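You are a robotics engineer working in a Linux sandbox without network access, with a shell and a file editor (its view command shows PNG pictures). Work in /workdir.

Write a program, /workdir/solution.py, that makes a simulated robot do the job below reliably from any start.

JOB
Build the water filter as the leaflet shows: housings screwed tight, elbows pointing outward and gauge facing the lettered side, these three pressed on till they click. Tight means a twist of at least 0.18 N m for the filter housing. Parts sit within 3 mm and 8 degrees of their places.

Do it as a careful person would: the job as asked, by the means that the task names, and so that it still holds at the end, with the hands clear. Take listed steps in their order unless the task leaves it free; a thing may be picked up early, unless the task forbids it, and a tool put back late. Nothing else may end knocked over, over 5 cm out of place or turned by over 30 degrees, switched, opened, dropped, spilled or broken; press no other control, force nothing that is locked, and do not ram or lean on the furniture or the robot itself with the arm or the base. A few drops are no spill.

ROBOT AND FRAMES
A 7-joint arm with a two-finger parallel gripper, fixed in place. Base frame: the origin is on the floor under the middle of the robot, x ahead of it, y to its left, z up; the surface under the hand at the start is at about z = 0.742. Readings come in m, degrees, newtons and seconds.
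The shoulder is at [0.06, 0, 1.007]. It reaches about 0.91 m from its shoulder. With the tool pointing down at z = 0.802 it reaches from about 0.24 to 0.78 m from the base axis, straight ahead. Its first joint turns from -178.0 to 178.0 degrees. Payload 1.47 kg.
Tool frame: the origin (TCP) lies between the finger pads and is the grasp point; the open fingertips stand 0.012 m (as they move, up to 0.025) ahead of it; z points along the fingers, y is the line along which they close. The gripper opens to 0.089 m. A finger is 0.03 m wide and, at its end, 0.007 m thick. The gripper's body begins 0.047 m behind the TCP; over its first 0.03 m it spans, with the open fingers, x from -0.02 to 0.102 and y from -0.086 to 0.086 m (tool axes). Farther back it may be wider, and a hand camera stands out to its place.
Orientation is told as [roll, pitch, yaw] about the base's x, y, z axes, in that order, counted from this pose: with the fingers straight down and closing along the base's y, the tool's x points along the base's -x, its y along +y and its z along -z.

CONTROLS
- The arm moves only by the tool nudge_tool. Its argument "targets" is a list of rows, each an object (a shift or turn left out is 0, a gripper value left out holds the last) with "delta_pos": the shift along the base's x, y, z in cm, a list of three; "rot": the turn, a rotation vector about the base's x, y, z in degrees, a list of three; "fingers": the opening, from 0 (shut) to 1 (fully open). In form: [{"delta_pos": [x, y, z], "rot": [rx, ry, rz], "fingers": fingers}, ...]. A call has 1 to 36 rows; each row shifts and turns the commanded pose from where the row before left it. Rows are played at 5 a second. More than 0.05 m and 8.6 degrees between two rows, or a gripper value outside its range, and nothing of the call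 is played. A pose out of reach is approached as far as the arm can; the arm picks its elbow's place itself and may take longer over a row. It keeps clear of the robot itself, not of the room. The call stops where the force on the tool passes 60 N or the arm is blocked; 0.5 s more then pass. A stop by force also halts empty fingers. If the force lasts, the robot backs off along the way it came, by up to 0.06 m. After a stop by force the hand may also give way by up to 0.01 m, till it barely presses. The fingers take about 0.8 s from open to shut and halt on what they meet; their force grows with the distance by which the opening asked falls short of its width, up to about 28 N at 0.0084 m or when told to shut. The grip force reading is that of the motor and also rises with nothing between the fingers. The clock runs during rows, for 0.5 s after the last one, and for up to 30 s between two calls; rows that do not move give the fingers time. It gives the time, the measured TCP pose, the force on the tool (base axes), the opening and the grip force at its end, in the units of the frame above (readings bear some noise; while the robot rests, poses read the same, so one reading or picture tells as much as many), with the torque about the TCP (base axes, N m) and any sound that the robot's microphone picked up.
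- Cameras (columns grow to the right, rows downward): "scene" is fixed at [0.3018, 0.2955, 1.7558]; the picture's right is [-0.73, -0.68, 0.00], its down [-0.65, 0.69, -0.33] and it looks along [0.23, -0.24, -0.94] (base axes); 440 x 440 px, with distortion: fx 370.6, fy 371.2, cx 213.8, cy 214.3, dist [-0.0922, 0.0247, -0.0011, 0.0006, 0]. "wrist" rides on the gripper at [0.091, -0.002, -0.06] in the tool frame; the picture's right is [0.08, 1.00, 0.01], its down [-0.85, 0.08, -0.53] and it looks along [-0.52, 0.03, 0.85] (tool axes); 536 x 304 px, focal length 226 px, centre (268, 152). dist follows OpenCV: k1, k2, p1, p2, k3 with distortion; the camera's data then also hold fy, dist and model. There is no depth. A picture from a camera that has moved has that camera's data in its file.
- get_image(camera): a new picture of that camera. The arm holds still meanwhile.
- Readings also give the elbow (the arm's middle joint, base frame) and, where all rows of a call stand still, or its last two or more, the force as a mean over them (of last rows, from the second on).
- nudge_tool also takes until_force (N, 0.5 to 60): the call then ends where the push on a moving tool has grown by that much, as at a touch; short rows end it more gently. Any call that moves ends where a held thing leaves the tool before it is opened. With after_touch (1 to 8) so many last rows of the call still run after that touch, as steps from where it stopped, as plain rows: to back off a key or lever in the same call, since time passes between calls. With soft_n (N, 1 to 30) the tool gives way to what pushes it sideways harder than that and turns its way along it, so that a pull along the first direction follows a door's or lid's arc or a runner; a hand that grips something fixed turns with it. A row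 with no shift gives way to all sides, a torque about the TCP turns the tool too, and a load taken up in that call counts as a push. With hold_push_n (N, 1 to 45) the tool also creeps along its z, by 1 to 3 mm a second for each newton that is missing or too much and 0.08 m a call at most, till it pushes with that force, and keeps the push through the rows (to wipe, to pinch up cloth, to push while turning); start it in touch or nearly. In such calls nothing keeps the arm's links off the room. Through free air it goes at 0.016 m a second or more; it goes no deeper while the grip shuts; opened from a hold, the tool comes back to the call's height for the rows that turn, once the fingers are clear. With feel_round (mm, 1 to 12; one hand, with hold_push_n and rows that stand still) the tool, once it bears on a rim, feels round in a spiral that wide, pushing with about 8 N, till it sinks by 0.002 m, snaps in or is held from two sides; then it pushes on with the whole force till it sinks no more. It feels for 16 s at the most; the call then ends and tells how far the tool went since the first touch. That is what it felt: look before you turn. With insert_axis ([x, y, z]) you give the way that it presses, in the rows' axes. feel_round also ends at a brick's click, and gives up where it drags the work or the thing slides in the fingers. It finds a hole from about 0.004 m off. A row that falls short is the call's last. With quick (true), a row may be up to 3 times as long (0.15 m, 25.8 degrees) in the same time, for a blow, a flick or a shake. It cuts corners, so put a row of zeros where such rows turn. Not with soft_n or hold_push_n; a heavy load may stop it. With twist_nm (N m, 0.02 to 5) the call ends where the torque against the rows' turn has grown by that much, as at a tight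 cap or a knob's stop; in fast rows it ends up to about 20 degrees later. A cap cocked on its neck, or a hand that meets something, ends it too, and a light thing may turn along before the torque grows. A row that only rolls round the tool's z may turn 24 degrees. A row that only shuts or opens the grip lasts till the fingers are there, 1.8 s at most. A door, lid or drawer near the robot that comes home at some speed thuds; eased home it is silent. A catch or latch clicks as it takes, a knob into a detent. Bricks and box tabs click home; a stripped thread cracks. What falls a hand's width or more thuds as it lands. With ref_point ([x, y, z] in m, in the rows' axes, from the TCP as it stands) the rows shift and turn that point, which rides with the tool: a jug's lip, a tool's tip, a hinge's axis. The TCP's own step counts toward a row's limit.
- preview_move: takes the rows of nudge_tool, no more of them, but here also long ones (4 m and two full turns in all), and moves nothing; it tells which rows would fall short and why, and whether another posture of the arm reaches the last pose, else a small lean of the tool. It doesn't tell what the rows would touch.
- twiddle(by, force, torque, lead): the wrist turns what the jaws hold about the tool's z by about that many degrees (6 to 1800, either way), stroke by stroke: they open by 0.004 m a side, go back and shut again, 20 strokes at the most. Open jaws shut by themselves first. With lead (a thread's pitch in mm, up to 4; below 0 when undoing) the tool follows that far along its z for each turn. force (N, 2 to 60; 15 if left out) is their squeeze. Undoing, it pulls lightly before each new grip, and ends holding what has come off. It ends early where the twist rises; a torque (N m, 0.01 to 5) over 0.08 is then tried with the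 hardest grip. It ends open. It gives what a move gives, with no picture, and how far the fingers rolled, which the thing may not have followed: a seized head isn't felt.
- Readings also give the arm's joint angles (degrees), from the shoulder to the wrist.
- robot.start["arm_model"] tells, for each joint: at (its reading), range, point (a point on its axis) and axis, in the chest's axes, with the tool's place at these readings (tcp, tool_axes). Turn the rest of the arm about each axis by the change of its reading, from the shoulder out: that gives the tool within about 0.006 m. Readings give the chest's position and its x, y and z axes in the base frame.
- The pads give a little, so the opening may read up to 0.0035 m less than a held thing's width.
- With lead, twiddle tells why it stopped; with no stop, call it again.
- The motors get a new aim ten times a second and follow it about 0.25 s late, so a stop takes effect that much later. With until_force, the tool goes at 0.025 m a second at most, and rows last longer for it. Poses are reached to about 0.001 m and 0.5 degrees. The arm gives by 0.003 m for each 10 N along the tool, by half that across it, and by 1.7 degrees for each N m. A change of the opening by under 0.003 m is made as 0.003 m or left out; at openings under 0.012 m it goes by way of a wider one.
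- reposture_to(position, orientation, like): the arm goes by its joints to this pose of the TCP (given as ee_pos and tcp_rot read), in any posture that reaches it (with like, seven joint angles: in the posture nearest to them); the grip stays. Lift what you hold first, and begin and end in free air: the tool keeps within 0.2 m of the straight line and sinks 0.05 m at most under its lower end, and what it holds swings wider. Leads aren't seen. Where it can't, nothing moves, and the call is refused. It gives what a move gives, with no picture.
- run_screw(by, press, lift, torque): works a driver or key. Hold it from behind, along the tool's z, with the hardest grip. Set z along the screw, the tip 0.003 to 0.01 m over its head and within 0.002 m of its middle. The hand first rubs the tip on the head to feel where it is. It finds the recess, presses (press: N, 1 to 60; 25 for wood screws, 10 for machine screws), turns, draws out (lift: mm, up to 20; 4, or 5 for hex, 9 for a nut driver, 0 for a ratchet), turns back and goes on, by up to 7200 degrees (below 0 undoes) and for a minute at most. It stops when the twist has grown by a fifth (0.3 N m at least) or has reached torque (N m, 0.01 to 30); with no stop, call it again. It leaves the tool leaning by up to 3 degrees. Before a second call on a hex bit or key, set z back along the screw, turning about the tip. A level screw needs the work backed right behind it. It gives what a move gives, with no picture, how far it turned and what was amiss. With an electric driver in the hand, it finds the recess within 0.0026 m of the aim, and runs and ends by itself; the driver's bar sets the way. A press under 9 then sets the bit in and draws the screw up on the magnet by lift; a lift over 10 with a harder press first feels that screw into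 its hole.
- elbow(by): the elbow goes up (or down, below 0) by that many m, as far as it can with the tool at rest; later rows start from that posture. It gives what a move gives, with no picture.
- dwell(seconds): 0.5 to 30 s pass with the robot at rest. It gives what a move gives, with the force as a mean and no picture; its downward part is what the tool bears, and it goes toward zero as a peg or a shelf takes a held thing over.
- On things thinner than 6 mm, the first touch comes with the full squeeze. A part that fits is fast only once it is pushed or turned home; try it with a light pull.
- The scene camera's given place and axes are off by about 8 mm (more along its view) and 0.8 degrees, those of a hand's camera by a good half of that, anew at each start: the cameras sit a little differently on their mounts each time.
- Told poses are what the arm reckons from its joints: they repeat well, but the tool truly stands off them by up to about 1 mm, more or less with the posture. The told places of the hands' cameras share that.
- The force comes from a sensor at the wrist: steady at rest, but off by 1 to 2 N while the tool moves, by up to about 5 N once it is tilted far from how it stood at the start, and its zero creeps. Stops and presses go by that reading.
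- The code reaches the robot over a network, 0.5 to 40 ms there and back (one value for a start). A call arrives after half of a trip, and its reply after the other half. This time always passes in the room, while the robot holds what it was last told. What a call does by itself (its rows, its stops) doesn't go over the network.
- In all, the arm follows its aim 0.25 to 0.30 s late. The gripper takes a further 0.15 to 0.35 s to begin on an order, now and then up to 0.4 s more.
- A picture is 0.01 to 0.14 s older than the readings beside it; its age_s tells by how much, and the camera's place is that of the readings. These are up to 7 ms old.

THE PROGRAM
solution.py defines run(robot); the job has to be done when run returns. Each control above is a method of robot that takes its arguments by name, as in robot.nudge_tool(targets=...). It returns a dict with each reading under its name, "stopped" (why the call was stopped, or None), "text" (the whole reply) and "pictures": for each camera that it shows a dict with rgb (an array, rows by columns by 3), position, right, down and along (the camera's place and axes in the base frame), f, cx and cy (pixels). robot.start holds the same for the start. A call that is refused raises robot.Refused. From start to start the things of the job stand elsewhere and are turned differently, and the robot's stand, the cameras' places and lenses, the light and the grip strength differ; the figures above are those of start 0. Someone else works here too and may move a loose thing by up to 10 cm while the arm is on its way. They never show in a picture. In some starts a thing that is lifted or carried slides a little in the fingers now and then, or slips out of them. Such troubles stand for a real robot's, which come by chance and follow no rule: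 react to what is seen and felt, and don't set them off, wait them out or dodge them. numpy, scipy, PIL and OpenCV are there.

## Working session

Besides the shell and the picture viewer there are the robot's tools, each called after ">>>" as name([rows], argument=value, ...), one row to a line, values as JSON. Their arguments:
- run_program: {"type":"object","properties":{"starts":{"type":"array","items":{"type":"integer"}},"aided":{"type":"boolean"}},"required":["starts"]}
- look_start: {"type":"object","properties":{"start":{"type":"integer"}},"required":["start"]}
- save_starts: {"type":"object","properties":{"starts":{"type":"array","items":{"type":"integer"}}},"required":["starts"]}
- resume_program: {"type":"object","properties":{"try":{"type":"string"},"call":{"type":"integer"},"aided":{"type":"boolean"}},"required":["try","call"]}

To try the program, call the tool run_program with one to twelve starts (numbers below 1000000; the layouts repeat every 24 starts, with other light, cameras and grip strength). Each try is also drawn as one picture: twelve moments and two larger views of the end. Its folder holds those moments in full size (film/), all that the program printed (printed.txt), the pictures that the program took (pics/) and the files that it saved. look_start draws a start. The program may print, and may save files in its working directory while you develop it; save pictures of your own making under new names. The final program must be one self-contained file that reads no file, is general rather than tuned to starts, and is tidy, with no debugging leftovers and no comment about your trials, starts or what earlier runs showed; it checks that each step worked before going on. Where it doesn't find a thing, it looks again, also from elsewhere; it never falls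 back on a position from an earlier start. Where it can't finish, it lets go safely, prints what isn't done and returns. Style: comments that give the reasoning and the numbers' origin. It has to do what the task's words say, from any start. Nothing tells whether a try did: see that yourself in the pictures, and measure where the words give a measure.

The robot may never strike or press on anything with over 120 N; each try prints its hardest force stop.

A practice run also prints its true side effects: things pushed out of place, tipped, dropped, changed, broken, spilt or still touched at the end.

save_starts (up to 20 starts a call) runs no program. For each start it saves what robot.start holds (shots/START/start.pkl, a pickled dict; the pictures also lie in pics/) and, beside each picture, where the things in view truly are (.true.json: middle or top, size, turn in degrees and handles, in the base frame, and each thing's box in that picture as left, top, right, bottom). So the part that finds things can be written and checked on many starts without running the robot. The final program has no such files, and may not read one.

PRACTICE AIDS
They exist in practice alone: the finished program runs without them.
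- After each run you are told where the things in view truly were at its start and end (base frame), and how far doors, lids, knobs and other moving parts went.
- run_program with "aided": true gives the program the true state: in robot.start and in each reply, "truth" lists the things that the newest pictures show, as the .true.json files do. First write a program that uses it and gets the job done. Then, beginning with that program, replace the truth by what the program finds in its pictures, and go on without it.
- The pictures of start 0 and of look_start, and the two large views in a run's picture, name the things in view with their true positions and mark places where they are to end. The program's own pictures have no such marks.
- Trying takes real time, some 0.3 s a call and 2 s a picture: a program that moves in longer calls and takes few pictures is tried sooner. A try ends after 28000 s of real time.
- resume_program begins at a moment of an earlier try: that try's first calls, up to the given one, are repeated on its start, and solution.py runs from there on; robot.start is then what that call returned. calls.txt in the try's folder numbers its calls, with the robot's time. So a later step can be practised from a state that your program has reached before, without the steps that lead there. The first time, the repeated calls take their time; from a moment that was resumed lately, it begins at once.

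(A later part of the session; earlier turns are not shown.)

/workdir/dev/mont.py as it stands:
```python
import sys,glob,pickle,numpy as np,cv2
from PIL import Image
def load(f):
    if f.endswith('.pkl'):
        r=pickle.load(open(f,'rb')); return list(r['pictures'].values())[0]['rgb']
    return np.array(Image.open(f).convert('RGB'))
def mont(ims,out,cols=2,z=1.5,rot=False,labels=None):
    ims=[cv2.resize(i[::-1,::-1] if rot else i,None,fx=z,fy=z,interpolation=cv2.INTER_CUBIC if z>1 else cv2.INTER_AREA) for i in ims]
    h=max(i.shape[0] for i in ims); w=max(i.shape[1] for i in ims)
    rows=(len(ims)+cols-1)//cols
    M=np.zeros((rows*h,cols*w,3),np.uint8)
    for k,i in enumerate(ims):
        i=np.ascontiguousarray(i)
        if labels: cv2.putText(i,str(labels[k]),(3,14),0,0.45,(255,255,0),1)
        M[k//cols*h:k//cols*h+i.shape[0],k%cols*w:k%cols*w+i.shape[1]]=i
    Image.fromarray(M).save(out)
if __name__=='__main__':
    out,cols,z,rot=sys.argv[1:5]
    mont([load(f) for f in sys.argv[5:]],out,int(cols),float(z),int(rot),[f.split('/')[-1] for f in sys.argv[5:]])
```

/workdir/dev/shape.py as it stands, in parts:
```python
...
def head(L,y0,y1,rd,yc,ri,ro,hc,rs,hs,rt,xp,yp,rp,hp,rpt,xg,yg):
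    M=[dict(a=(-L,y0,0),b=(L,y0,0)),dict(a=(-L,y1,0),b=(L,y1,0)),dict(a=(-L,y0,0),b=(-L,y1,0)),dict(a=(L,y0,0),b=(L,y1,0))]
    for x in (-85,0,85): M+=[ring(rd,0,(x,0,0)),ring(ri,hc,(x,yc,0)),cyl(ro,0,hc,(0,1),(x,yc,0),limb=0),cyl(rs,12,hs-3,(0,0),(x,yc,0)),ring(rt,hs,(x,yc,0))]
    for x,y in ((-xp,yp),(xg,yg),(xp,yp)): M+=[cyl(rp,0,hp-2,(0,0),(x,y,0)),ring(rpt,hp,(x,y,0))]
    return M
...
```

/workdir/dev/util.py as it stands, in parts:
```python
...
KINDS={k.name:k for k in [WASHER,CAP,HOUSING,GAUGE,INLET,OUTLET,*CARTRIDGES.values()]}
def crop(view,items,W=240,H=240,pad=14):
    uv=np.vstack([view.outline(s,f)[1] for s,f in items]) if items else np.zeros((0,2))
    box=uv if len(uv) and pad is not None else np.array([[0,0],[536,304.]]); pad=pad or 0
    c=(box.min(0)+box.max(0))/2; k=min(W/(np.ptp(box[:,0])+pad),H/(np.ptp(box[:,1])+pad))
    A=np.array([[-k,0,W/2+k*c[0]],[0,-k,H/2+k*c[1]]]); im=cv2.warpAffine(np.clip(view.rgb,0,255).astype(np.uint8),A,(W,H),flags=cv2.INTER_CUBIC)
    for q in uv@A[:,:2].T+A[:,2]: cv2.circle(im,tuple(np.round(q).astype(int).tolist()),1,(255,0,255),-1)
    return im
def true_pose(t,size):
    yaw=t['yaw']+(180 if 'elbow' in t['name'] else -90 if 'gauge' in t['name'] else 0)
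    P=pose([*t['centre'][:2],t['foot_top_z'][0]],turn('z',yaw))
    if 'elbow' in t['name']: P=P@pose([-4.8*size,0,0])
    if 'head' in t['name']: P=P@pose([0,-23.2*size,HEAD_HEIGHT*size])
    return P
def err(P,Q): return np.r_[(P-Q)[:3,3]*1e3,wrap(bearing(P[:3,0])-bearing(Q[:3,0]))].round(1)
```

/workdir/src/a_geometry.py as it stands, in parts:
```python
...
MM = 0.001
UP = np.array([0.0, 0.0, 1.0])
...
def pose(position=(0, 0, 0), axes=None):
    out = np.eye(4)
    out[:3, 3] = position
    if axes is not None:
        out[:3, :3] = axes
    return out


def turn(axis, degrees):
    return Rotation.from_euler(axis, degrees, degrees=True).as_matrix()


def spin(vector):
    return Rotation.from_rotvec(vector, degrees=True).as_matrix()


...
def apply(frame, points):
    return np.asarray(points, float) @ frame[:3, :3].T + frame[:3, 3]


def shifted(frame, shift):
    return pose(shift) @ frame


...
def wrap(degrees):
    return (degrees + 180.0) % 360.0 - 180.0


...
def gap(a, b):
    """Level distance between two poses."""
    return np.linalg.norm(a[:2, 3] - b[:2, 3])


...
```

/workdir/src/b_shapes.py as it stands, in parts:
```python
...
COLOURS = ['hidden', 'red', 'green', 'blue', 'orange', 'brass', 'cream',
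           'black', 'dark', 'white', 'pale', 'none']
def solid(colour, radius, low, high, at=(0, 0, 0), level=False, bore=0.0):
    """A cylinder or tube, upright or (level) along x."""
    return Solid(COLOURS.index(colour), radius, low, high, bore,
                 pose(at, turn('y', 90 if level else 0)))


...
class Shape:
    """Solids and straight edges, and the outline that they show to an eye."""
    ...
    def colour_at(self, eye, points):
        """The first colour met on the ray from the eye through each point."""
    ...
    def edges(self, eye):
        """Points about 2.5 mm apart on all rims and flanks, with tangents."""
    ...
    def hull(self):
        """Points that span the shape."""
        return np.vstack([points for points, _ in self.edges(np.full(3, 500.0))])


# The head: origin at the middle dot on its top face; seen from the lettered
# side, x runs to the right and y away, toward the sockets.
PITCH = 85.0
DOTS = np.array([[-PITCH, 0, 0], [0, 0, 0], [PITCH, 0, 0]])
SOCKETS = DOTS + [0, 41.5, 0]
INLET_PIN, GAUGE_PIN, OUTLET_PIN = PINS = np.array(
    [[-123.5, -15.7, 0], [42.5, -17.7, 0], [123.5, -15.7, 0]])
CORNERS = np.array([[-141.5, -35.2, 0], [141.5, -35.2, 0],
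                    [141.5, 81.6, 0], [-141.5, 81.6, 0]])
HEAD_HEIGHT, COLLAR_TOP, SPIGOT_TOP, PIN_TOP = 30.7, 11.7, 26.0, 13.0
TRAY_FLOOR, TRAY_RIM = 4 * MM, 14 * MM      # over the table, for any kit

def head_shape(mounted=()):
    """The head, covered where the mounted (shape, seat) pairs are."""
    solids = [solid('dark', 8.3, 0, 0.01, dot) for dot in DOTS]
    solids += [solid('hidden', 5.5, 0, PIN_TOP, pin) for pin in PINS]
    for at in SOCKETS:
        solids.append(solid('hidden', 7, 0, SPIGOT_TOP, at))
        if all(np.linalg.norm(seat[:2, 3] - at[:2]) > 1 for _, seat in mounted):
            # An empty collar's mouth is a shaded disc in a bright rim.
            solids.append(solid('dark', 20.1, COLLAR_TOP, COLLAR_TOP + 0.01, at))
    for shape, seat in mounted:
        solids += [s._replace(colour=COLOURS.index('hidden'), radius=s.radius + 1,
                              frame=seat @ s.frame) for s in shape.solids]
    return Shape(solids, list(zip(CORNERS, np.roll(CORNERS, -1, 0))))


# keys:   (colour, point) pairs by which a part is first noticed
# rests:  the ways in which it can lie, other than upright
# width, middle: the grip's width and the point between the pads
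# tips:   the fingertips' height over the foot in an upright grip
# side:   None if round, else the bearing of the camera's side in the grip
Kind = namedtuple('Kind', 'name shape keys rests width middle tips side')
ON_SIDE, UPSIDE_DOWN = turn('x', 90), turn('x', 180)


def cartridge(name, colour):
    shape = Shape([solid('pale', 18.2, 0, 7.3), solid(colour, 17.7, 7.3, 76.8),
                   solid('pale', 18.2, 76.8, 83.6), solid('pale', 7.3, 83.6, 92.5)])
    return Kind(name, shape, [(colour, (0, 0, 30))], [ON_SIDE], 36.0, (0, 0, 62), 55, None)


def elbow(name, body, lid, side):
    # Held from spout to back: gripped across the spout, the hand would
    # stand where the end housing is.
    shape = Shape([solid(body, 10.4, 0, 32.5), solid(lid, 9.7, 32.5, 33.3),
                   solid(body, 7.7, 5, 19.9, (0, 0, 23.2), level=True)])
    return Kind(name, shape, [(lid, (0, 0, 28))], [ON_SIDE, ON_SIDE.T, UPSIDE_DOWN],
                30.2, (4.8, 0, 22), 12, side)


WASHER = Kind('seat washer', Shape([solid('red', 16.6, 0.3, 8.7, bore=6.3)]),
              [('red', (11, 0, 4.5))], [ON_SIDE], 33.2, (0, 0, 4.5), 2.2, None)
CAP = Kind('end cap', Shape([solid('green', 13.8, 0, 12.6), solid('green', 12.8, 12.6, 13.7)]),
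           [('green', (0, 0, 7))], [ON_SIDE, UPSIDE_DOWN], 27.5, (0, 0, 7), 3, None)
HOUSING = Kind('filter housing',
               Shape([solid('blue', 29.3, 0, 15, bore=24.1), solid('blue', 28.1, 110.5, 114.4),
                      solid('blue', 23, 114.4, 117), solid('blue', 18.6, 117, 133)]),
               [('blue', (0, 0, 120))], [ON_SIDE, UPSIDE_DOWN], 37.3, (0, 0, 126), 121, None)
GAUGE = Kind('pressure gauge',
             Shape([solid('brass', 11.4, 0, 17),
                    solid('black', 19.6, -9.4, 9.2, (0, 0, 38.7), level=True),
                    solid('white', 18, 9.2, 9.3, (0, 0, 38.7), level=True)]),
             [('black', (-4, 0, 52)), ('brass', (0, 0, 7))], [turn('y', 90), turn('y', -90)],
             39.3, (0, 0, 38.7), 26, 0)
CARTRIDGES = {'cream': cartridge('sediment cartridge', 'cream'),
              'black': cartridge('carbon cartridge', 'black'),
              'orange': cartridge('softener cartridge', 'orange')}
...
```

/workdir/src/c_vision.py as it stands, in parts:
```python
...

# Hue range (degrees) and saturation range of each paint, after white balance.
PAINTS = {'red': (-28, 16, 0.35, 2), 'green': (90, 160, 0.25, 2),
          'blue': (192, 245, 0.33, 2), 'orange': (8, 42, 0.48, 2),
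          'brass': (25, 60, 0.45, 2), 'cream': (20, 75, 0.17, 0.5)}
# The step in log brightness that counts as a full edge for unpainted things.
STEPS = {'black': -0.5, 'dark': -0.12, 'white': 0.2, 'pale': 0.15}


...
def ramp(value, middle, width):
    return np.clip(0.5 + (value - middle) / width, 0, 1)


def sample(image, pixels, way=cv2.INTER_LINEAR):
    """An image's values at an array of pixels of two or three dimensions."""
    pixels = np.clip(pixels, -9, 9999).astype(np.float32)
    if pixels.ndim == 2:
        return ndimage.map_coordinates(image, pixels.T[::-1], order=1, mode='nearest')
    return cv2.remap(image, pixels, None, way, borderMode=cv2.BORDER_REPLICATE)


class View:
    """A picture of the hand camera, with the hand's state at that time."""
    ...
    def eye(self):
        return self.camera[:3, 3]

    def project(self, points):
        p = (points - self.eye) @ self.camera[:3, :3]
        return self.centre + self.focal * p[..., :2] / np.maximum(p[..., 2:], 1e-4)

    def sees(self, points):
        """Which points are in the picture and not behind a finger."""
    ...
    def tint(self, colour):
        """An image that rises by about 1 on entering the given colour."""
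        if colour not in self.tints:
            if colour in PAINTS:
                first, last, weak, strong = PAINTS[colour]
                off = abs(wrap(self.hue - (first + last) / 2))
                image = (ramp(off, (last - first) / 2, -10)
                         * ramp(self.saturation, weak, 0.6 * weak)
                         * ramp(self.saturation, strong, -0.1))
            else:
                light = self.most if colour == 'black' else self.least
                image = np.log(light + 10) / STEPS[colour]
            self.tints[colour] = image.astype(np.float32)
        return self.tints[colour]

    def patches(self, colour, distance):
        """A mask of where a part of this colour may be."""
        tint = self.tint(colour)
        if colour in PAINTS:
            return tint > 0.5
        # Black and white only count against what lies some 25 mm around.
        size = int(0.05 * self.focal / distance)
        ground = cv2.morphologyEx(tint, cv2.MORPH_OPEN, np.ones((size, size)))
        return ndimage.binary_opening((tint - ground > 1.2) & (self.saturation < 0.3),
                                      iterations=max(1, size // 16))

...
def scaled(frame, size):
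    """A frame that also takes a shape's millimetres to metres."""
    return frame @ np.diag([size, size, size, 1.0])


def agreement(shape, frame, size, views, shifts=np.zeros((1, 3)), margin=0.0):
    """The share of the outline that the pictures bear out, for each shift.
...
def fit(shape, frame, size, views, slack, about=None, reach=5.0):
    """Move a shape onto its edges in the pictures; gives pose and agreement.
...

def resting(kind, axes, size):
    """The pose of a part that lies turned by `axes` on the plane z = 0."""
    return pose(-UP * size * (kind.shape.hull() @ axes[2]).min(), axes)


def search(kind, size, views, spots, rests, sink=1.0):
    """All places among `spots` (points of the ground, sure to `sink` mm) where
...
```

```bash
cd /workdir && cat > dev/t3.py <<'E'
from util import *
ims=[];lab=[]
for n in (1,3,4,6,7,9):
    D=pickle.load(open(f'runs/009_start{n}/rec.pkl','rb')); mount,head,size=pickle.load(open(f'runs/009_start{n}/cal.pkl','rb'))
    V=[View(r['pic'],r['tool'],r['w'],mount) for r in D['rec']]
    s=''
    for name in sys.argv[1:]:
        t=[t for t in D['truth'] if t['name'].startswith(name)][0]; k=KINDS[t['name']]; P=true_pose(t,size)
        near=sorted((v for v in V[:5] if v.sees(P[None,:3,3])[0]),key=lambda v:np.linalg.norm(v.eye-P[:3,3]))[:3]
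        for v in near[:2]:
            ims.append(crop(v,[(k.shape,scaled(P,size))],150,150)); lab.append(f'{n} {agreement(k.shape,P,size,[v])[0]:.2f}')
            px=v.project(apply(scaled(P,size),[k.keys[0][1]])); s+=f' |{sample(v.hue,px)[0]:4.0f} {sample(v.saturation,px)[0]:.2f} {sample(v.most,px)[0]:3.0f}'
        for _ in range(2-len(near[:2])): ims.append(np.zeros((150,150,3),np.uint8)); lab.append('')
    print(n,s)
mont(ims,'tmp/m.png',2*len(sys.argv[1:]),1,False,lab)
E
python dev/t3.py sed carb soft outlet press
```

```text
1  |  51 0.16 119 |  50 0.18 113 | 257 0.02 180 | 208 0.01  18 | 225 0.03 183 |  28 0.71  97 | 224 0.09 216 | 227 0.04 222 | 221 0.12  58 | 219 0.09  53
3  |  92 0.03 181 |  37 0.20 160 | 228 0.05 237 | 220 0.03  40 | 285 0.04 232 | 281 0.08 261 | 216 0.03 196 | 219 0.03 196 | 218 0.12  74 | 214 0.08  48
4  | 209 0.02 196 | 233 0.02 217 | 213 0.02 203 |  88 0.02  40 | 211 0.02 191 | 224 0.02 205 | 227 0.02 191 | 225 0.02 185 | 219 0.07  52 | 223 0.06  46
6  | 243 0.06 258 |  56 0.16 147 | 241 0.04 239 |  58 0.13  30 | 228 0.05 251 | 246 0.05 257 | 191 0.01 205 | 261 0.04 230 | 214 0.08  57 | 213 0.07  54
7  | 211 0.02 169 |  45 0.18 102 | 229 0.04 204 |  80 0.03  30 | 257 0.03 221 | 253 0.03 214 | 218 0.03 166 | 232 0.02 190 | 163 0.01  32 | 205 0.04  43
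9  | 238 0.04 177 |  36 0.24 111 | 238 0.05 166 | 241 0.04 177 | 230 0.05 174 |  20 0.63  79 | 225 0.08 193 | 222 0.07 173 | 222 0.07  58 | 209 0.03  52
```

View /workdir/tmp/m.png

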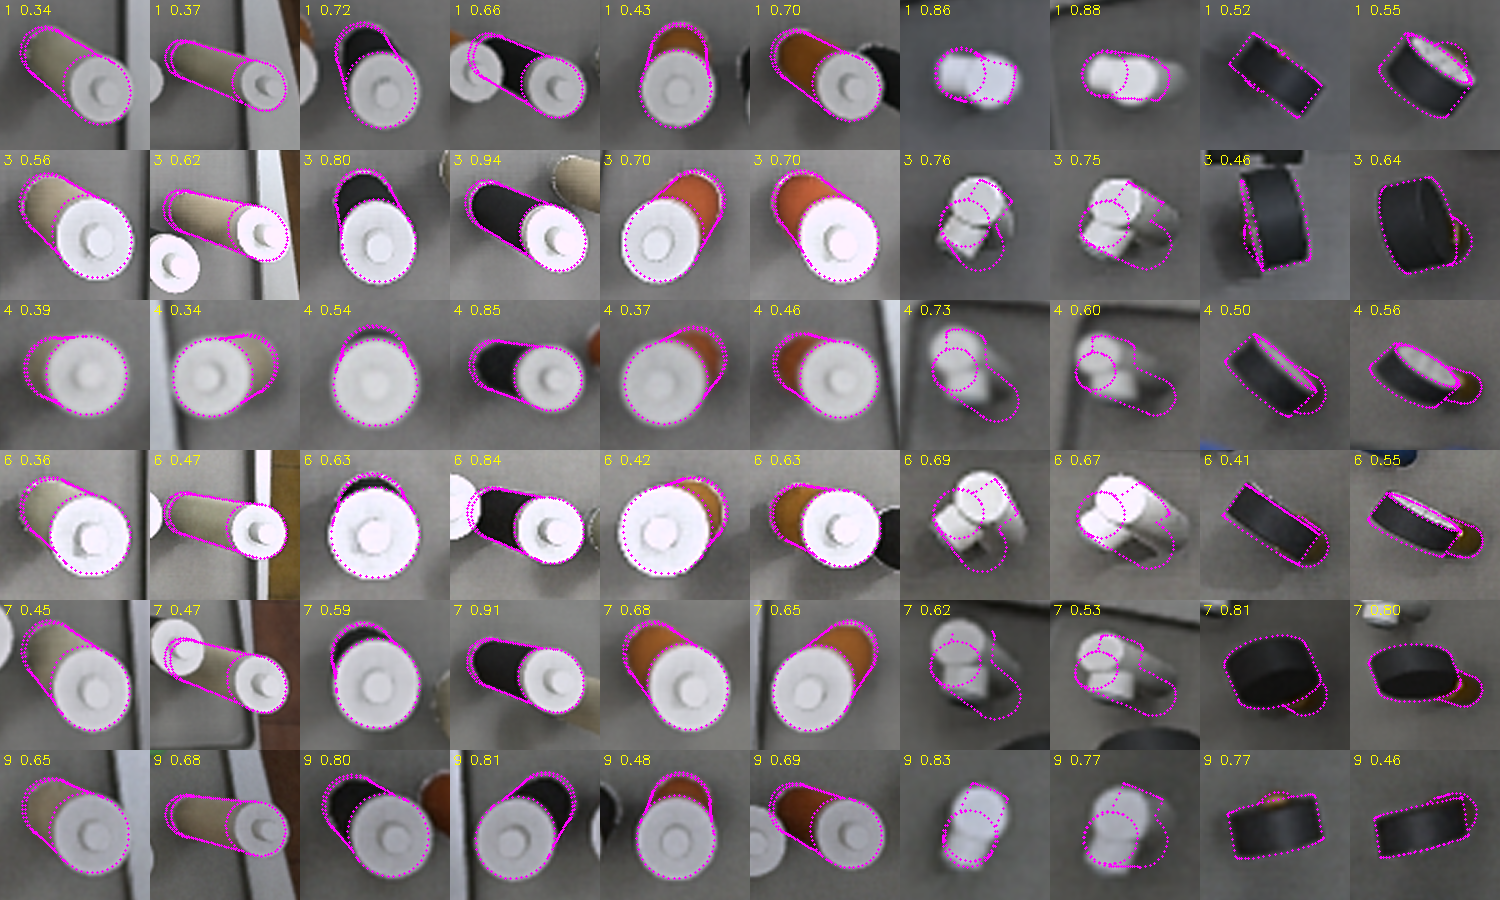

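```bash
cd /workdir && sed -i "s/(180 if 'elbow' in t\['name'\]/(180 if 'inlet' in t['name']/" dev/util.py && cat > dev/t4.py <<'E'
from util import *
ims=[]
for n in (1,3,4,6,7,9):
    D=pickle.load(open(f'runs/009_start{n}/rec.pkl','rb')); mount,head,size=pickle.load(open(f'runs/009_start{n}/cal.pkl','rb'))
    V=[View(r['pic'],r['tool'],r['w'],mount) for r in D['rec']]
    z=head[2,3]-HEAD_HEIGHT*size+.009
    X,Y=np.meshgrid(np.arange(.86,.22,-.002),np.arange(.7,-.7,-.002),indexing='ij'); G=np.stack([X,Y,X*0+z],-1)
    S=0;C=0
    for v in V[:5]:
        m=v.sees(G.reshape(-1,3)).reshape(X.shape)[...,None]; S=S+m*sample(v.rgb,v.project(G)); C=C+m
    ims.append(np.clip(S/np.maximum(C,1),0,255).astype(np.uint8))
    print(n,{t['name'] for r in D['rec'] for t in r['truth']}-set(KINDS))
mont(ims,'tmp/m.png',2,1.0)
E
python dev/t4.py
```

```text
1 {'filter head'}
3 {'filter head'}
4 {'filter head'}
6 {'filter head'}
7 {'filter head'}
9 {'filter head'}
```

View /workdir/tmp/m.png

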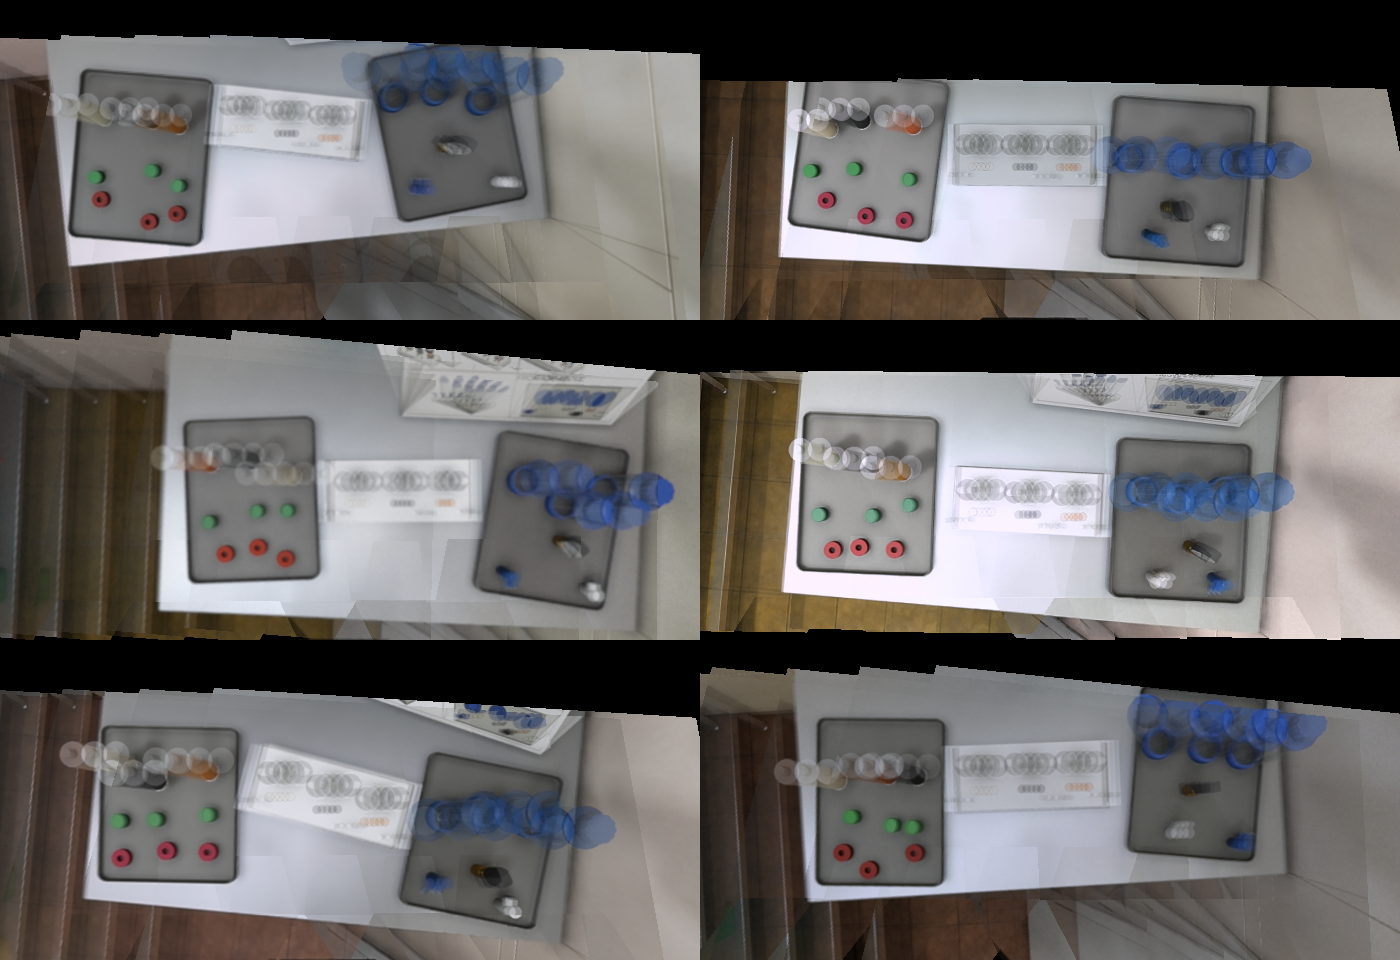

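```bash
cd /workdir && python - <<'E'
import re
p='src/b_shapes.py'; s=open(p).read()
a=s.index("# keys:   (colour, point)")
s=s[:a]+'''# keys:   (colour, point) pairs by which a part is first noticed
# rests:  the ways in which it can lie, other than upright
# tips:   the fingertips' height over the foot in an upright grip
# side:   None if round, else the bearing of the camera's side in the grip
Kind = namedtuple('Kind', 'name shape keys rests tips side')
UPRIGHT, ON_SIDE, UPSIDE_DOWN = np.eye(3), turn('x', 90), turn('x', 180)


def cartridge(name, colour, lid='pale'):
    shape = Shape([solid('pale', 18.2, 0, 7.3), solid(colour, 17.7, 7.3, 76.8),
                   solid('pale', 18.2, 76.8, 83.5), solid(lid, 18.3, 83.5, 83.6),
                   solid(lid, 7.3, 83.6, 92.5)])
    keys = [('white', (0, 0, 84))] + [(colour, (0, 0, 40))] * (colour != 'pale')
    return Kind(name, shape, keys, [ON_SIDE], 55, None)


def elbow(name, body, lid, side):
    # Held from spout to back: gripped across the spout, the hand would
    # stand where the end housing is.
    shape = Shape([solid(body, 10.4, 0, 32.5), solid(lid, 9.7, 32.5, 33.3),
                   solid(body, 7.7, 5, 19.9, (0, 0, 23.2), level=True)])
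    return Kind(name, shape, [(lid, (0, 0, 28))], [ON_SIDE, ON_SIDE.T, UPSIDE_DOWN], 10, side)


WASHER = Kind('seat washer', Shape([solid('red', 16.6, 0.3, 8.7, bore=6.3)]),
              [('red', (11, 0, 4.5))], [ON_SIDE], 1.8, None)
CAP = Kind('end cap', Shape([solid('green', 13.8, 0, 12.6), solid('green', 12.8, 12.6, 13.7)]),
           [('green', (0, 0, 7))], [ON_SIDE, UPSIDE_DOWN], 2.5, None)
HOUSING = Kind('filter housing',
               Shape([solid('blue', 29.3, 0, 15, bore=24.1), solid('blue', 28.1, 110.5, 114.4),
                      solid('blue', 23, 114.4, 117), solid('blue', 18.6, 117, 133)]),
               [('blue', (0, 0, 120))], [ON_SIDE, UPSIDE_DOWN], 120, None)
GAUGE = Kind('pressure gauge',
             Shape([solid('brass', 11.4, 0, 17),
                    solid('black', 19.6, -9.4, 9.2, (0, 0, 38.7), level=True),
                    solid('white', 18, 9.2, 9.3, (0, 0, 38.7), level=True)]),
             [('black', (-4, 0, 52)), ('brass', (0, 0, 7))], [turn('y', 90), turn('y', -90)],
             22, 0)
ANY_CARTRIDGE = cartridge('cartridge', 'pale', 'white')
CARTRIDGES = {'cream': cartridge('sediment cartridge', 'cream'),
              'black': cartridge('carbon cartridge', 'black'),
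              'orange': cartridge('softener cartridge', 'orange')}
INLET = elbow('inlet elbow', 'blue', 'blue', 90)
OUTLET = elbow('outlet elbow', 'pale', 'white', -90)


'''
open(p,'w').write(s)

p='src/c_vision.py'; s=open(p).read()
s=s.replace('''# Hue range (degrees) and saturation range of each paint, after white balance.
PAINTS = {'red': (-28, 16, 0.35, 2), 'green': (90, 160, 0.25, 2),
          'blue': (192, 245, 0.33, 2), 'orange': (8, 42, 0.48, 2),
          'brass': (25, 60, 0.45, 2), 'cream': (20, 75, 0.17, 0.5)}
# The step in log brightness that counts as a full edge for unpainted things.
STEPS = {'black': -0.5, 'dark': -0.12, 'white': 0.2, 'pale': 0.15}
''','''# Hue range (degrees) and least saturation of each paint, after white balance.
PAINTS = {'red': (-28, 16, 0.35), 'green': (90, 165, 0.25), 'blue': (192, 245, 0.33),
          'orange': (5, 45, 0.4), 'brass': (15, 60, 0.35)}
# The step in log brightness (for cream: in yellowness) that is a full edge.
STEPS = {'black': -0.4, 'dark': -0.12, 'white': 0.2, 'pale': 0.15, 'cream': 0.1}
''')
s=s.replace('''                first, last, weak, strong = PAINTS[colour]
                off = abs(wrap(self.hue - (first + last) / 2))
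                image = (ramp(off, (last - first) / 2, -10)
                         * ramp(self.saturation, weak, 0.6 * weak)
                         * ramp(self.saturation, strong, -0.1))
''','''                first, last, weak = PAINTS[colour]
                off = abs(wrap(self.hue - (first + last) / 2))
                image = ramp(off, (last - first) / 2, -10) * ramp(self.saturation, weak, 0.6 * weak)
            elif colour == 'cream':
                image = np.log(self.soft + 10) @ [0.5, 0.5, -1] / STEPS[colour]
''')
s=s.replace('''        # Black and white only count against what lies some 25 mm around.''','''        # The unpainted colours only count against what lies some 25 mm around.''')
s=s.replace('''def resting(kind, axes, size):''','''def refit(shape, frame, size, views, slack, about=None):
    """As fit, for a shape that may be too far off for its edges to catch:
    shifts of up to three times the slack are tried first, and so are turns."""
    about = pose(frame[:3, 3]) if about is None else about

    def ladder(slacks, step):
        rungs = [step * np.arange(-n, n + 1) for n in 3 * np.array(slacks) // step]
        return np.array(list(itertools.product(*rungs))) @ about[:3, :3].T

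    shifts, pivot, guesses = ladder(slack[:3], 2) * MM, about[:3, 3], []
    for vector in ladder(slack[3:], 7):
        turned = pose(pivot, spin(vector)) @ shifted(frame, -pivot)
        scores = agreement(shape, turned, size, views, shifts, 1.5 * MM)
        guesses.append((scores.max(), shifted(turned, shifts[scores.argmax()])))
    near = fit(shape, frame, size, views, slack, about)
    far = fit(shape, max(guesses, key=lambda g: g[0])[1], size, views, slack, about)
    return far if far[1] > near[1] + 0.03 else near


def resting(kind, axes, size):''')
s+='''def colour_names(views, shape, frames, points):
    """Tell three things apart by the pixels at their own `points`: the darkest
    is black, and the more saturated of the other two is orange."""
    shades = []
    for frame in frames:
        pixels = []
        for view in views:
            first = shape.colour_at(apply(np.linalg.inv(frame), view.eye), points)
            bare = apply(frame, points[first != COLOURS.index('white')])
            columns, rows = view.project(bare[view.sees(bare)]).round().astype(int).T
            pixels.append(view.soft[rows, columns])
        shades.append(np.median(np.vstack(pixels), 0))
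    black = np.argmin(np.max(shades, 1))
    orange = min((i for i in range(3) if i != black), key=lambda i: shades[i][2] / shades[i][0])
    return [{black: 'black', orange: 'orange'}.get(i, 'cream') for i in range(3)]


def find_tray(views, inside):
    """The corners of the tray around a point at its rim's height. Going
    outward, each side is a straight step from the dark rim to the table."""
    out = np.arange(0.04, 0.3, 2 * MM)
    fan = np.stack(np.broadcast_arrays(out[:, None], np.arange(-0.08, 0.08, 0.008), 0), -1)
    sides = []
    for yaw in range(360):
        points = apply(pose(inside, turn('z', yaw)), fan)
        steps = []
        for view in views:
            light = sample(view.tint('pale'), view.project(points))
            seen = view.sees(points.reshape(-1, 3)).reshape(light.shape)
            steps.append(np.clip(light[2:] - light[:-2], -4, 4) * seen[2:] * seen[:-2])
        profile = np.sum(steps, (0, 2))
        sides.append((profile.max(), out[1 + profile.argmax()]))
    strength, distance = np.reshape(sides, (4, 90, 2)).T
    yaw = strength.sum(1).argmax()
    a, b, c, d = distance[yaw]
    return apply(pose(inside, turn('z', yaw)), [[a, b, 0], [-c, b, 0], [-c, -d, 0], [a, -d, 0]])


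'''
open(p,'w').write(s)
E
cat > dev/t2.py <<'E'
from util import *
ims=[]
for n in sys.argv[2:]:
    D=pickle.load(open(f'runs/009_start{n}/rec.pkl','rb')); mount,head,size=pickle.load(open(f'runs/009_start{n}/cal.pkl','rb'))
    V=[View(r['pic'],r['tool'],r['w'],mount) for r in D['rec']]
    floor=head[2,3]-HEAD_HEIGHT*size+TRAY_FLOOR
    X,Y=np.meshgrid(np.arange(.25,.82,.003),np.arange(-.6,.6,.003)); spots=np.c_[X.ravel(),Y.ravel(),np.full(X.size,floor)]
    print('start',n); trays=[];t0=time.time()
    for k in (CAP,HOUSING):
        c=np.mean([P[:3,3] for _,P in search(k,size,V[:5],spots,[UPRIGHT])[:3]],0); trays.append(find_tray(V[:5],c+UP*.01))
    print('  trays',[np.linalg.norm(t[1:3]-t[:2],axis=1)*1e3 for t in trays],time.time()-t0)
    X,Y=np.meshgrid(np.arange(.86,.22,-.002),np.arange(.7,-.7,-.002),indexing='ij'); G=np.stack([X,Y,X*0+floor+.01],-1)
    S=0;C=0
    for v in V[:5]:
        m=v.sees(G.reshape(-1,3)).reshape(X.shape)[...,None]; S=S+m*sample(v.rgb,v.project(G)); C=C+m
    im=np.clip(S/np.maximum(C,1),0,255).astype(np.uint8)
    for t in trays: cv2.polylines(im,[np.round(np.c_[.7-t[:,1],.86-t[:,0]]/.002).astype(np.int32)],True,(255,0,255))
    ims.append(im)
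    ins=np.array([max(cv2.pointPolygonTest(t[:,:2].astype(np.float32),(float(p[0]),float(p[1])),True) for t in trays)>.008 for p in spots])
    for k in (ANY_CARTRIDGE,GAUGE,INLET,OUTLET):
        t0=time.time(); R=search(k,size,V[:5],spots[ins],[np.eye(3)])
        TT=[t for t in D['truth'] if k.name in t['name']]; T=[true_pose(t,size) for t in TT]
        s=''
        for sc,P in R[:len(T)+1]:
            Q=min(T,key=lambda q:gap(P,q)); e=err(P,Q)
            s+=f' {sc:.2f}'+(str(e[:4 if k.side is not None else 3]) if gap(P,Q)<.02 else f'(false {P[:2,3]})')
        print(f'  {k.name[:12]:12} {time.time()-t0:.1f}s',s)
        if k is ANY_CARTRIDGE:
            print('  ',[t['name'][:4] for t in TT],colour_names(V[:5],k.shape,[scaled(P,size) for P in T],np.outer(np.arange(10,60,3),UP)),
               colour_names(V[5:13],head_shape(),[scaled(head,size)@pose(d) for d in DOTS],np.zeros((1,3))))
mont(ims,sys.argv[1],1,1.0)
E
python dev/t2.py tmp/a.png 1 3 4 > tmp/a.txt & python dev/t2.py tmp/b.png 6 7 9 > tmp/b.txt; wait; cat tmp/a.txt tmp/b.txt; python dev/mont.py tmp/m.png 2 0.8 0 tmp/a.png tmp/b.png
```

```text
start 1
  trays [array([274., 334.]), array([332., 260.])] 4.834317207336426
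  cartridge    1.4s  0.94[-0.2  2.  -0.7] 0.88[-0.9  2.  -0.6] 0.81[-1.1  1.4 -0.8] 0.58(false [0.39 0.38])
   ['sedi', 'carb', 'soft'] ['orange', 'cream', 'black'] ['cream', 'black', 'orange']
  pressure gau 2.1s  0.66[ 1.2  1.8 -2.   0.9] 0.30(false [ 0.47 -0.28])
  inlet elbow  2.5s  0.91[ 1.4  0.9 -1.3  5.6] 0.41(false [ 0.67 -0.24])
  outlet elbow 8.2s  0.91[ 0.9  1.9 -0.9 -0.5] 0.70(false [0.37 0.32])
start 3
  trays [array([290., 248.]), array([280., 322.])] 4.698163270950317
  cartridge    1.3s  0.99[-0.1 -0.7  2.1] 0.92[ 0.1 -0.2  2.2] 0.81[-0.3 -1.2  2.1] 0.44(false [ 0.35 -0.23])
   ['sedi', 'carb', 'soft'] ['cream', 'black', 'orange'] ['cream', 'black', 'orange']
  pressure gau 3.4s  0.72[-0.1 -0.5  1.4  2.2] 0.38(false [0.62 0.37])
  inlet elbow  1.6s  0.92[-0.3 -0.4  1.9  0.9]
  outlet elbow 6.3s  0.90[-0.5  0.2  2.4 -4.5] 0.60(false [0.41 0.34])
start 4
  trays [array([322., 266.]), array([272., 322.])] 4.842968225479126
  cartridge    1.3s  0.98[-0.4  0.6 -0.2] 0.94[-0.4 -0.2 -0.1] 0.85[-0.4 -0.8 -0.3] 0.51(false [ 0.57 -0.51])
   ['sedi', 'carb', 'soft'] ['cream', 'black', 'orange'] ['cream', 'black', 'orange']
  pressure gau 2.0s  0.62[ 0.3  0.8 -0.5 -1.9]
  inlet elbow  1.9s  0.77[ 0.3  0.4 -0.6  1.3] 0.29(false [ 0.51 -0.5 ])
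  outlet elbow 6.2s  0.93[-0.6  0.  -0.6 -4.1] 0.77(false [ 0.41 -0.42])
start 6
  trays [array([274., 316.]), array([264., 316.])] 4.780359506607056
  cartridge    1.2s  0.96[-0.2 -0.8  0.5] 0.92[ 0.4 -1.8  1.1] 0.83[ 0.3 -1.2  0.3] 0.46(false [0.37 0.42])
   ['sedi', 'carb', 'soft'] ['cream', 'black', 'orange'] ['cream', 'black', 'orange']
  pressure gau 2.8s  0.65[-1.2  0.6  0.2  0.3]
  inlet elbow  2.3s  0.82[-0.3  0.8  1.   0.8]
  outlet elbow 6.7s  0.90[-0.7  1.2  1.3 -4.3] 0.59(false [0.39 0.41])
start 7
  trays [array([282., 306.]), array([276., 306.])] 4.9113922119140625
  cartridge    1.5s  0.98[-0.2 -0.8  0.9] 0.93[-0.4  0.1  0.9] 0.82[-0.1  0.1  0.5] 0.49(false [ 0.37 -0.26])
   ['sedi', 'carb', 'soft'] ['cream', 'black', 'orange'] ['cream', 'black', 'orange']
  pressure gau 3.5s  0.87[-0.5 -0.7 -0.8 -4. ] 0.33(false [0.58 0.38])
  inlet elbow  2.3s  0.80[-0.7 -0.  -0.8  1. ]
  outlet elbow 7.4s  0.91[-0.7 -0.8 -0.6 -2.6] 0.59(false [0.41 0.44])
start 9
  trays [array([332., 262.]), array([250., 288.])] 4.796436309814453
  cartridge    1.4s  0.97[0.  1.  1.5] 0.88[0.1 0.2 2. ] 0.85[-0.1  0.4  1.8] 0.50(false [0.38 0.33])
   ['sedi', 'carb', 'soft'] ['orange', 'black', 'cream'] ['cream', 'black', 'orange']
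  pressure gau 2.7s  0.69[0.2 0.3 0.3 1.8]
  inlet elbow  2.6s  0.83[ 1.1 -0.1  0.8 -1.1] 0.28(false [ 0.7  -0.23])
  outlet elbow 6.9s  0.90[ 0.6 -0.2  1.2 -1. ] 0.58(false [ 0.44 -0.35])
```

View /workdir/tmp/m.png

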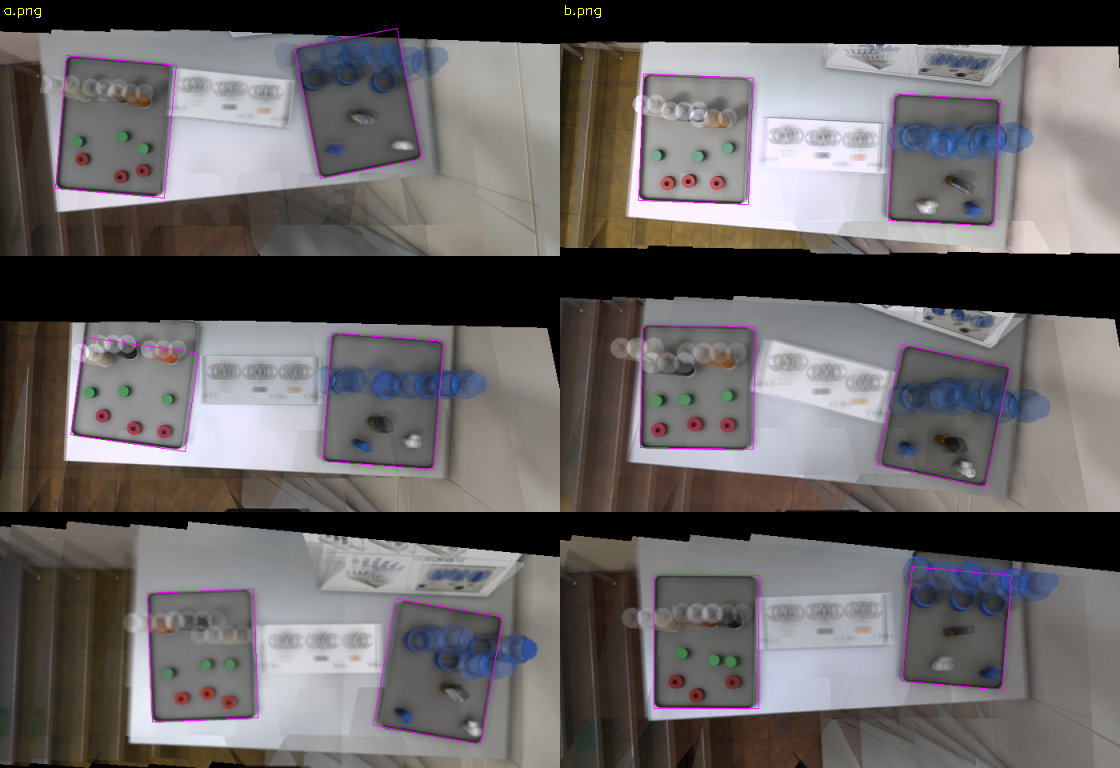

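```bash
cd /workdir && python - <<'E'
p='src/b_shapes.py'; s=open(p).read()
s=s.replace('''        return np.vstack([points for points, _ in self.edges(np.full(3, 500.0))])
''','''        return np.vstack([points for points, _ in self.edges(np.full(3, 500.0))])

    def covered_by(self, others):
        """This shape among other (shape, frame in this one's) that hide it."""
        covers = [s._replace(colour=COLOURS.index('hidden'), radius=s.radius + 1,
                             frame=frame @ s.frame)
                  for shape, frame in others for s in shape.solids]
        return Shape(self.solids + covers, self.lines)
''')
a=s.index("def head_shape"); b=s.index("# keys:   (colour")
s=s[:a]+'''def head_shape(empty=SOCKETS):
    """The head. An empty collar's mouth is a shaded disc in a bright rim."""
    solids = [solid('dark', 8.3, 0, 0.01, dot) for dot in DOTS]
    solids += [solid('hidden', 5.5, 0, PIN_TOP, pin) for pin in PINS]
    solids += [solid('hidden', 7, 0, SPIGOT_TOP, socket) for socket in SOCKETS]
    solids += [solid('dark', 20.1, COLLAR_TOP, COLLAR_TOP + 0.01, socket) for socket in empty]
    return Shape(solids, list(zip(CORNERS, np.roll(CORNERS, -1, 0))))


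'''+s[b:]
open(p,'w').write(s)
p='src/c_vision.py'; s=open(p).read()
a=s.index("def colour_names"); b=s.index("def find_tray")
s=s[:a]+'''def shade(views, shape, frame, points, colour):
    """The median pixel over those of a shape's points where `colour` shows."""
    pixels = []
    for view in views:
        first = shape.colour_at(apply(np.linalg.inv(frame), view.eye), points)
        bare = apply(frame, points[first == COLOURS.index(colour)])
        columns, rows = view.project(bare[view.sees(bare)]).round().astype(int).T
        pixels.append(view.soft[rows, columns])
    return np.median(np.vstack(pixels), 0)


def colour_names(shades):
    """Of three shades the darkest is black; orange holds less blue than cream."""
    black = np.argmin(np.max(shades, 1))
    orange = min((i for i in range(3) if i != black), key=lambda i: shades[i][2] / shades[i][0])
    return [{black: 'black', orange: 'orange'}.get(i, 'cream') for i in range(3)]


'''+s[b:]
s=s.replace("        profile = np.sum(steps, (0, 2))\n","        profile = np.percentile(np.sum(steps, 0), 35, axis=1)\n")
s=s.replace("np.arange(-0.08, 0.08, 0.008)","np.linspace(-0.08, 0.08, 11)")
open(p,'w').write(s)
E
grep -h -i -E "stopped|touch|left|slip|short" runs/00[5-8]_start0/printed.txt | cut -c1-420 | head -12; python - <<'E'
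import pickle
s=pickle.load(open('/workdir/shots/0/start.pkl','rb')); print(list(s)); print(s['arm_model'])
for n in range(12):
    s=pickle.load(open(f'/workdir/shots/{n}/start.pkl','rb')); print(s['ee_pos'],s['tcp_rot'],s['joint angles'])
E
```

```text
down 15.2 [0.5905, 0.1134, 0.8077] [0.2, -0.1, -29.9] F [0.3, -0.2, 0.3] T [0.02, 0.01, 0.01] w 0.0304 28.1 q7 -144.7 stopped in row 11: the force on the tool changed by as much as was asked; the commanded pose now lies on the row's line, as far along as the tool got ["stopped in row 11: the force on the tool changed by as much as was asked; the commanded pose now lies on the row's line, as far along as the tool got"
down 30.2 [0.5657, 0.0363, 0.8232] [-0.2, 0.1, -30.0] F [-0.3, -0.1, 0.5] T [0.01, -0.01, 0.02] w 0.0282 27.3 q7 -152.2 stopped in row 4: the force on the tool changed by as much as was asked; the commanded pose now lies on the row's line, as far along as the tool got ["stopped in row 4: the force on the tool changed by as much as was asked; the commanded pose now lies on the row's line, as far along as the tool got"
down 47.7 [0.5401, -0.0397, 0.8077] [-0.2, 0.0, -30.0] F [-0.4, 0.0, 0.7] T [0.04, -0.02, 0.01] w 0.0317 28.1 q7 -161.9 stopped in row 11: the force on the tool changed by as much as was asked; the commanded pose now lies on the row's line, as far along as the tool got ["stopped in row 11: the force on the tool changed by as much as was asked; the commanded pose now lies on the row's line, as far along as the tool go
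down 66.5 [0.59, 0.113, 0.8599] [0.3, -0.1, -10.0] F [-0.3, -0.2, 0.3] T [0.02, -0.02, 0.0] w 0.0339 27.9 q7 -162.1 stopped in row 12: the force on the tool changed by as much as was asked; the commanded pose now lies on the row's line, as far along as the tool got ["stopped in row 12: the force on the tool changed by as much as was asked; the commanded pose now lies on the row's line, as far along as the tool got"]
down 103.2 [0.5392, -0.039, 0.8533] [-0.1, 0.1, -10.0] F [-0.4, -0.2, 0.6] T [0.03, -0.07, 0.0] w 0.0339 27.6 q7 -175.7 stopped in row 12: the force on the tool changed by as much as was asked; the commanded pose now lies on the row's line, as far along as the tool got ["stopped in row 12: the force on the tool changed by as much as was asked; the commanded pose now lies on the row's line, as far along as the tool go
down 120.8 [0.5903, 0.1132, 0.8855] [0.1, -0.2, -29.9] F [-0.5, 0.2, 0.4] T [-0.01, -0.1, 0.0] w 0.0259 27.7 q7 -136.4 stopped in row 6: the force on the tool changed by as much as was asked; the commanded pose now lies on the row's line, as far along as the tool got ["stopped in row 6: the force on the tool changed by as much as was asked; the commanded pose now lies on the row's line, as far along as the tool got"]
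down 138.8 [0.5647, 0.0372, 0.8826] [0.0, 0.1, -30.4] F [-0.5, -0.5, 0.6] T [0.08, -0.12, 0.01] w 0.0259 27.5 q7 -144.6 stopped in row 8: the force on the tool changed by as much as was asked; the commanded pose now lies on the row's line, as far along as the tool got ["stopped in row 8: the force on the tool changed by as much as was asked; the commanded pose now lies on the row's line, as far along as the tool got"
down 156.0 [0.5394, -0.0395, 0.8855] [0.1, 0.0, -29.9] F [-0.1, -0.2, 0.2] T [0.04, -0.11, -0.01] w 0.0259 27.9 q7 -154.5 stopped in row 6: the force on the tool changed by as much as was asked; the commanded pose now lies on the row's line, as far along as the tool got ["stopped in row 6: the force on the tool changed by as much as was asked; the commanded pose now lies on the row's line, as far along as the tool go
down 179.0 [0.5909, 0.1129, 0.9156] [-0.1, 0.3, -19.8] F [-0.2, -0.3, 0.4] T [0.04, -0.05, 0.0] w 0.0352 28.3 q7 -134.7 ["stopped in row 8: the force on the tool changed by as much as was asked; the commanded pose now lies on the row's line, as far along as the tool got"]
twiddle 242.7 [0.5897, 0.1131, 0.9095] [0.6, -0.3, 110.4] F [-0.8, -0.6, 0.3] T [0.07, -0.12, 0.0] w 0.0525 0.2 q7 81.9 ['fingers rolled: 509.0', 'strokes: 5', 'stopped: the twist at the wrist rose to the torque asked for']
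down 178.7 [0.5524, 0.1684, 0.8085] [-0.1, 0.1, -18.3] F [-0.1, -1.3, 1.3] T [0.06, -0.12, 0.0] w 0.0285 27.6 q7 -136.9 ["stopped in row 10: the force on the tool changed by as much as was asked; the commanded pose now lies on the row's line, as far along as the tool got"]
down 211.0 [0.4997, 0.0155, 0.8209] [0.2, 0.3, -18.4] F [-0.6, -0.4, 1.1] T [0.07, -0.07, 0.0] w 0.0371 28.2 q7 -159.6 ["stopped in row 10: the force on the tool changed by as much as was asked; the commanded pose now lies on the row's line, as far along as the tool got"]
['stopped', 'text', 't', 'ee_pos', 'tcp_rot', 'contact_force', 'ft_torque', 'gripper_width', 'grip_force', 'joint angles', 'elbow', 'chest position', 'chest axes', 'pictures', 'arm_model']
{'at': [49.06, -13.46, -13.07, 115.41, -3.07, 77.7, -142.95], 'range': [[-175.0, 175.0], [-116.0, 118.0], [-175.0, 175.0], [-3.0, 181.0], [-175.0, 175.0], [-95.0, 178.0], [-175.0, 175.0]], 'point': [[0.06, 0.0, 0.0], [0.06, 0.0, 0.0], [0.0153, -0.0515, 0.2849], [0.0569, -0.0217, 0.2969], [0.3398, 0.1862, 0.2997], [0.3398, 0.1862, 0.2997], [0.4005, 0.232, 0.2027]], 'axis': [[0.0, 0.0, 1.0], [-0.7554, 0.6552, 0.0], [-0.1526, -0.1759, 0.9725], [-0.5918, 0.8044, 0.0526], [0.7804, 0.5881, -0.2125], [-0.6018, 0.7987, 0.0003], [0.0002, 0.0006, -1.0]], 'slides': [False, False, False, False, False, False, False], 'tcp': [0.4005, 0.2321, 0.0529], 'tool_axes': [[-1.0, 0.001, -0.0002], [0.001, 1.0, 0.0006], [0.0002, 0.0006, -1.0]]}
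[0.4005, 0.2319, 1.0598] [0.0, 0.0, -0.1] [49.1, -13.5, -13.1, 115.4, -3.1, 77.7, -142.9]
[0.442, -0.1379, 0.9877] [0.1, -0.1, 0.1] [-105.4, -47.3, 65.8, 123.8, 42.6, 82.8, 124.4]
[0.424, -0.1856, 1.0052] [0.0, 0.0, 0.0] [-43.5, -13.5, 15.0, 124.3, 3.7, 68.8, 149.8]
[0.415, -0.0042, 1.0281] [0.0, -0.1, 0.1] [75.4, -51.2, -52.7, 127.2, -38.3, 89.7, -144.0]
[0.4262, 0.3217, 1.0328] [0.1, 0.0, -0.1] [39.4, 1.6, 1.9, 104.2, 0.0, 74.2, -138.6]
[0.3782, 0.3566, 1.0299] [0.0, 0.0, 0.0] [45.7, -0.1, 2.5, 106.7, 0.0, 73.5, -131.7]
[0.4595, 0.1935, 1.022] [-0.1, 0.0, -0.2] [34.9, -6.6, -8.6, 115.0, -1.1, 71.6, -153.1]
[0.4257, -0.1645, 1.0679] [0.0, 0.0, 0.0] [-39.2, -15.6, 12.9, 116.0, 3.5, 79.2, 152.6]
[0.4203, 0.0868, 1.0512] [0.2, 0.0, -0.2] [86.5, -42.8, -52.1, 121.9, -32.3, 88.0, -135.5]
[0.4496, -0.1102, 1.0157] [0.0, 0.0, 0.0] [-101.3, -46.9, 63.1, 120.4, 40.7, 86.5, 129.1]
[0.3738, -0.1179, 1.0707] [0.0, 0.0, 0.0] [-85.3, -44.7, 43.3, 124.3, 28.8, 91.3, 129.2]
[0.3723, 0.1214, 1.0898] [0.0, 0.0, -0.1] [69.7, -35.7, -34.0, 122.0, -19.0, 88.8, -138.6]
```

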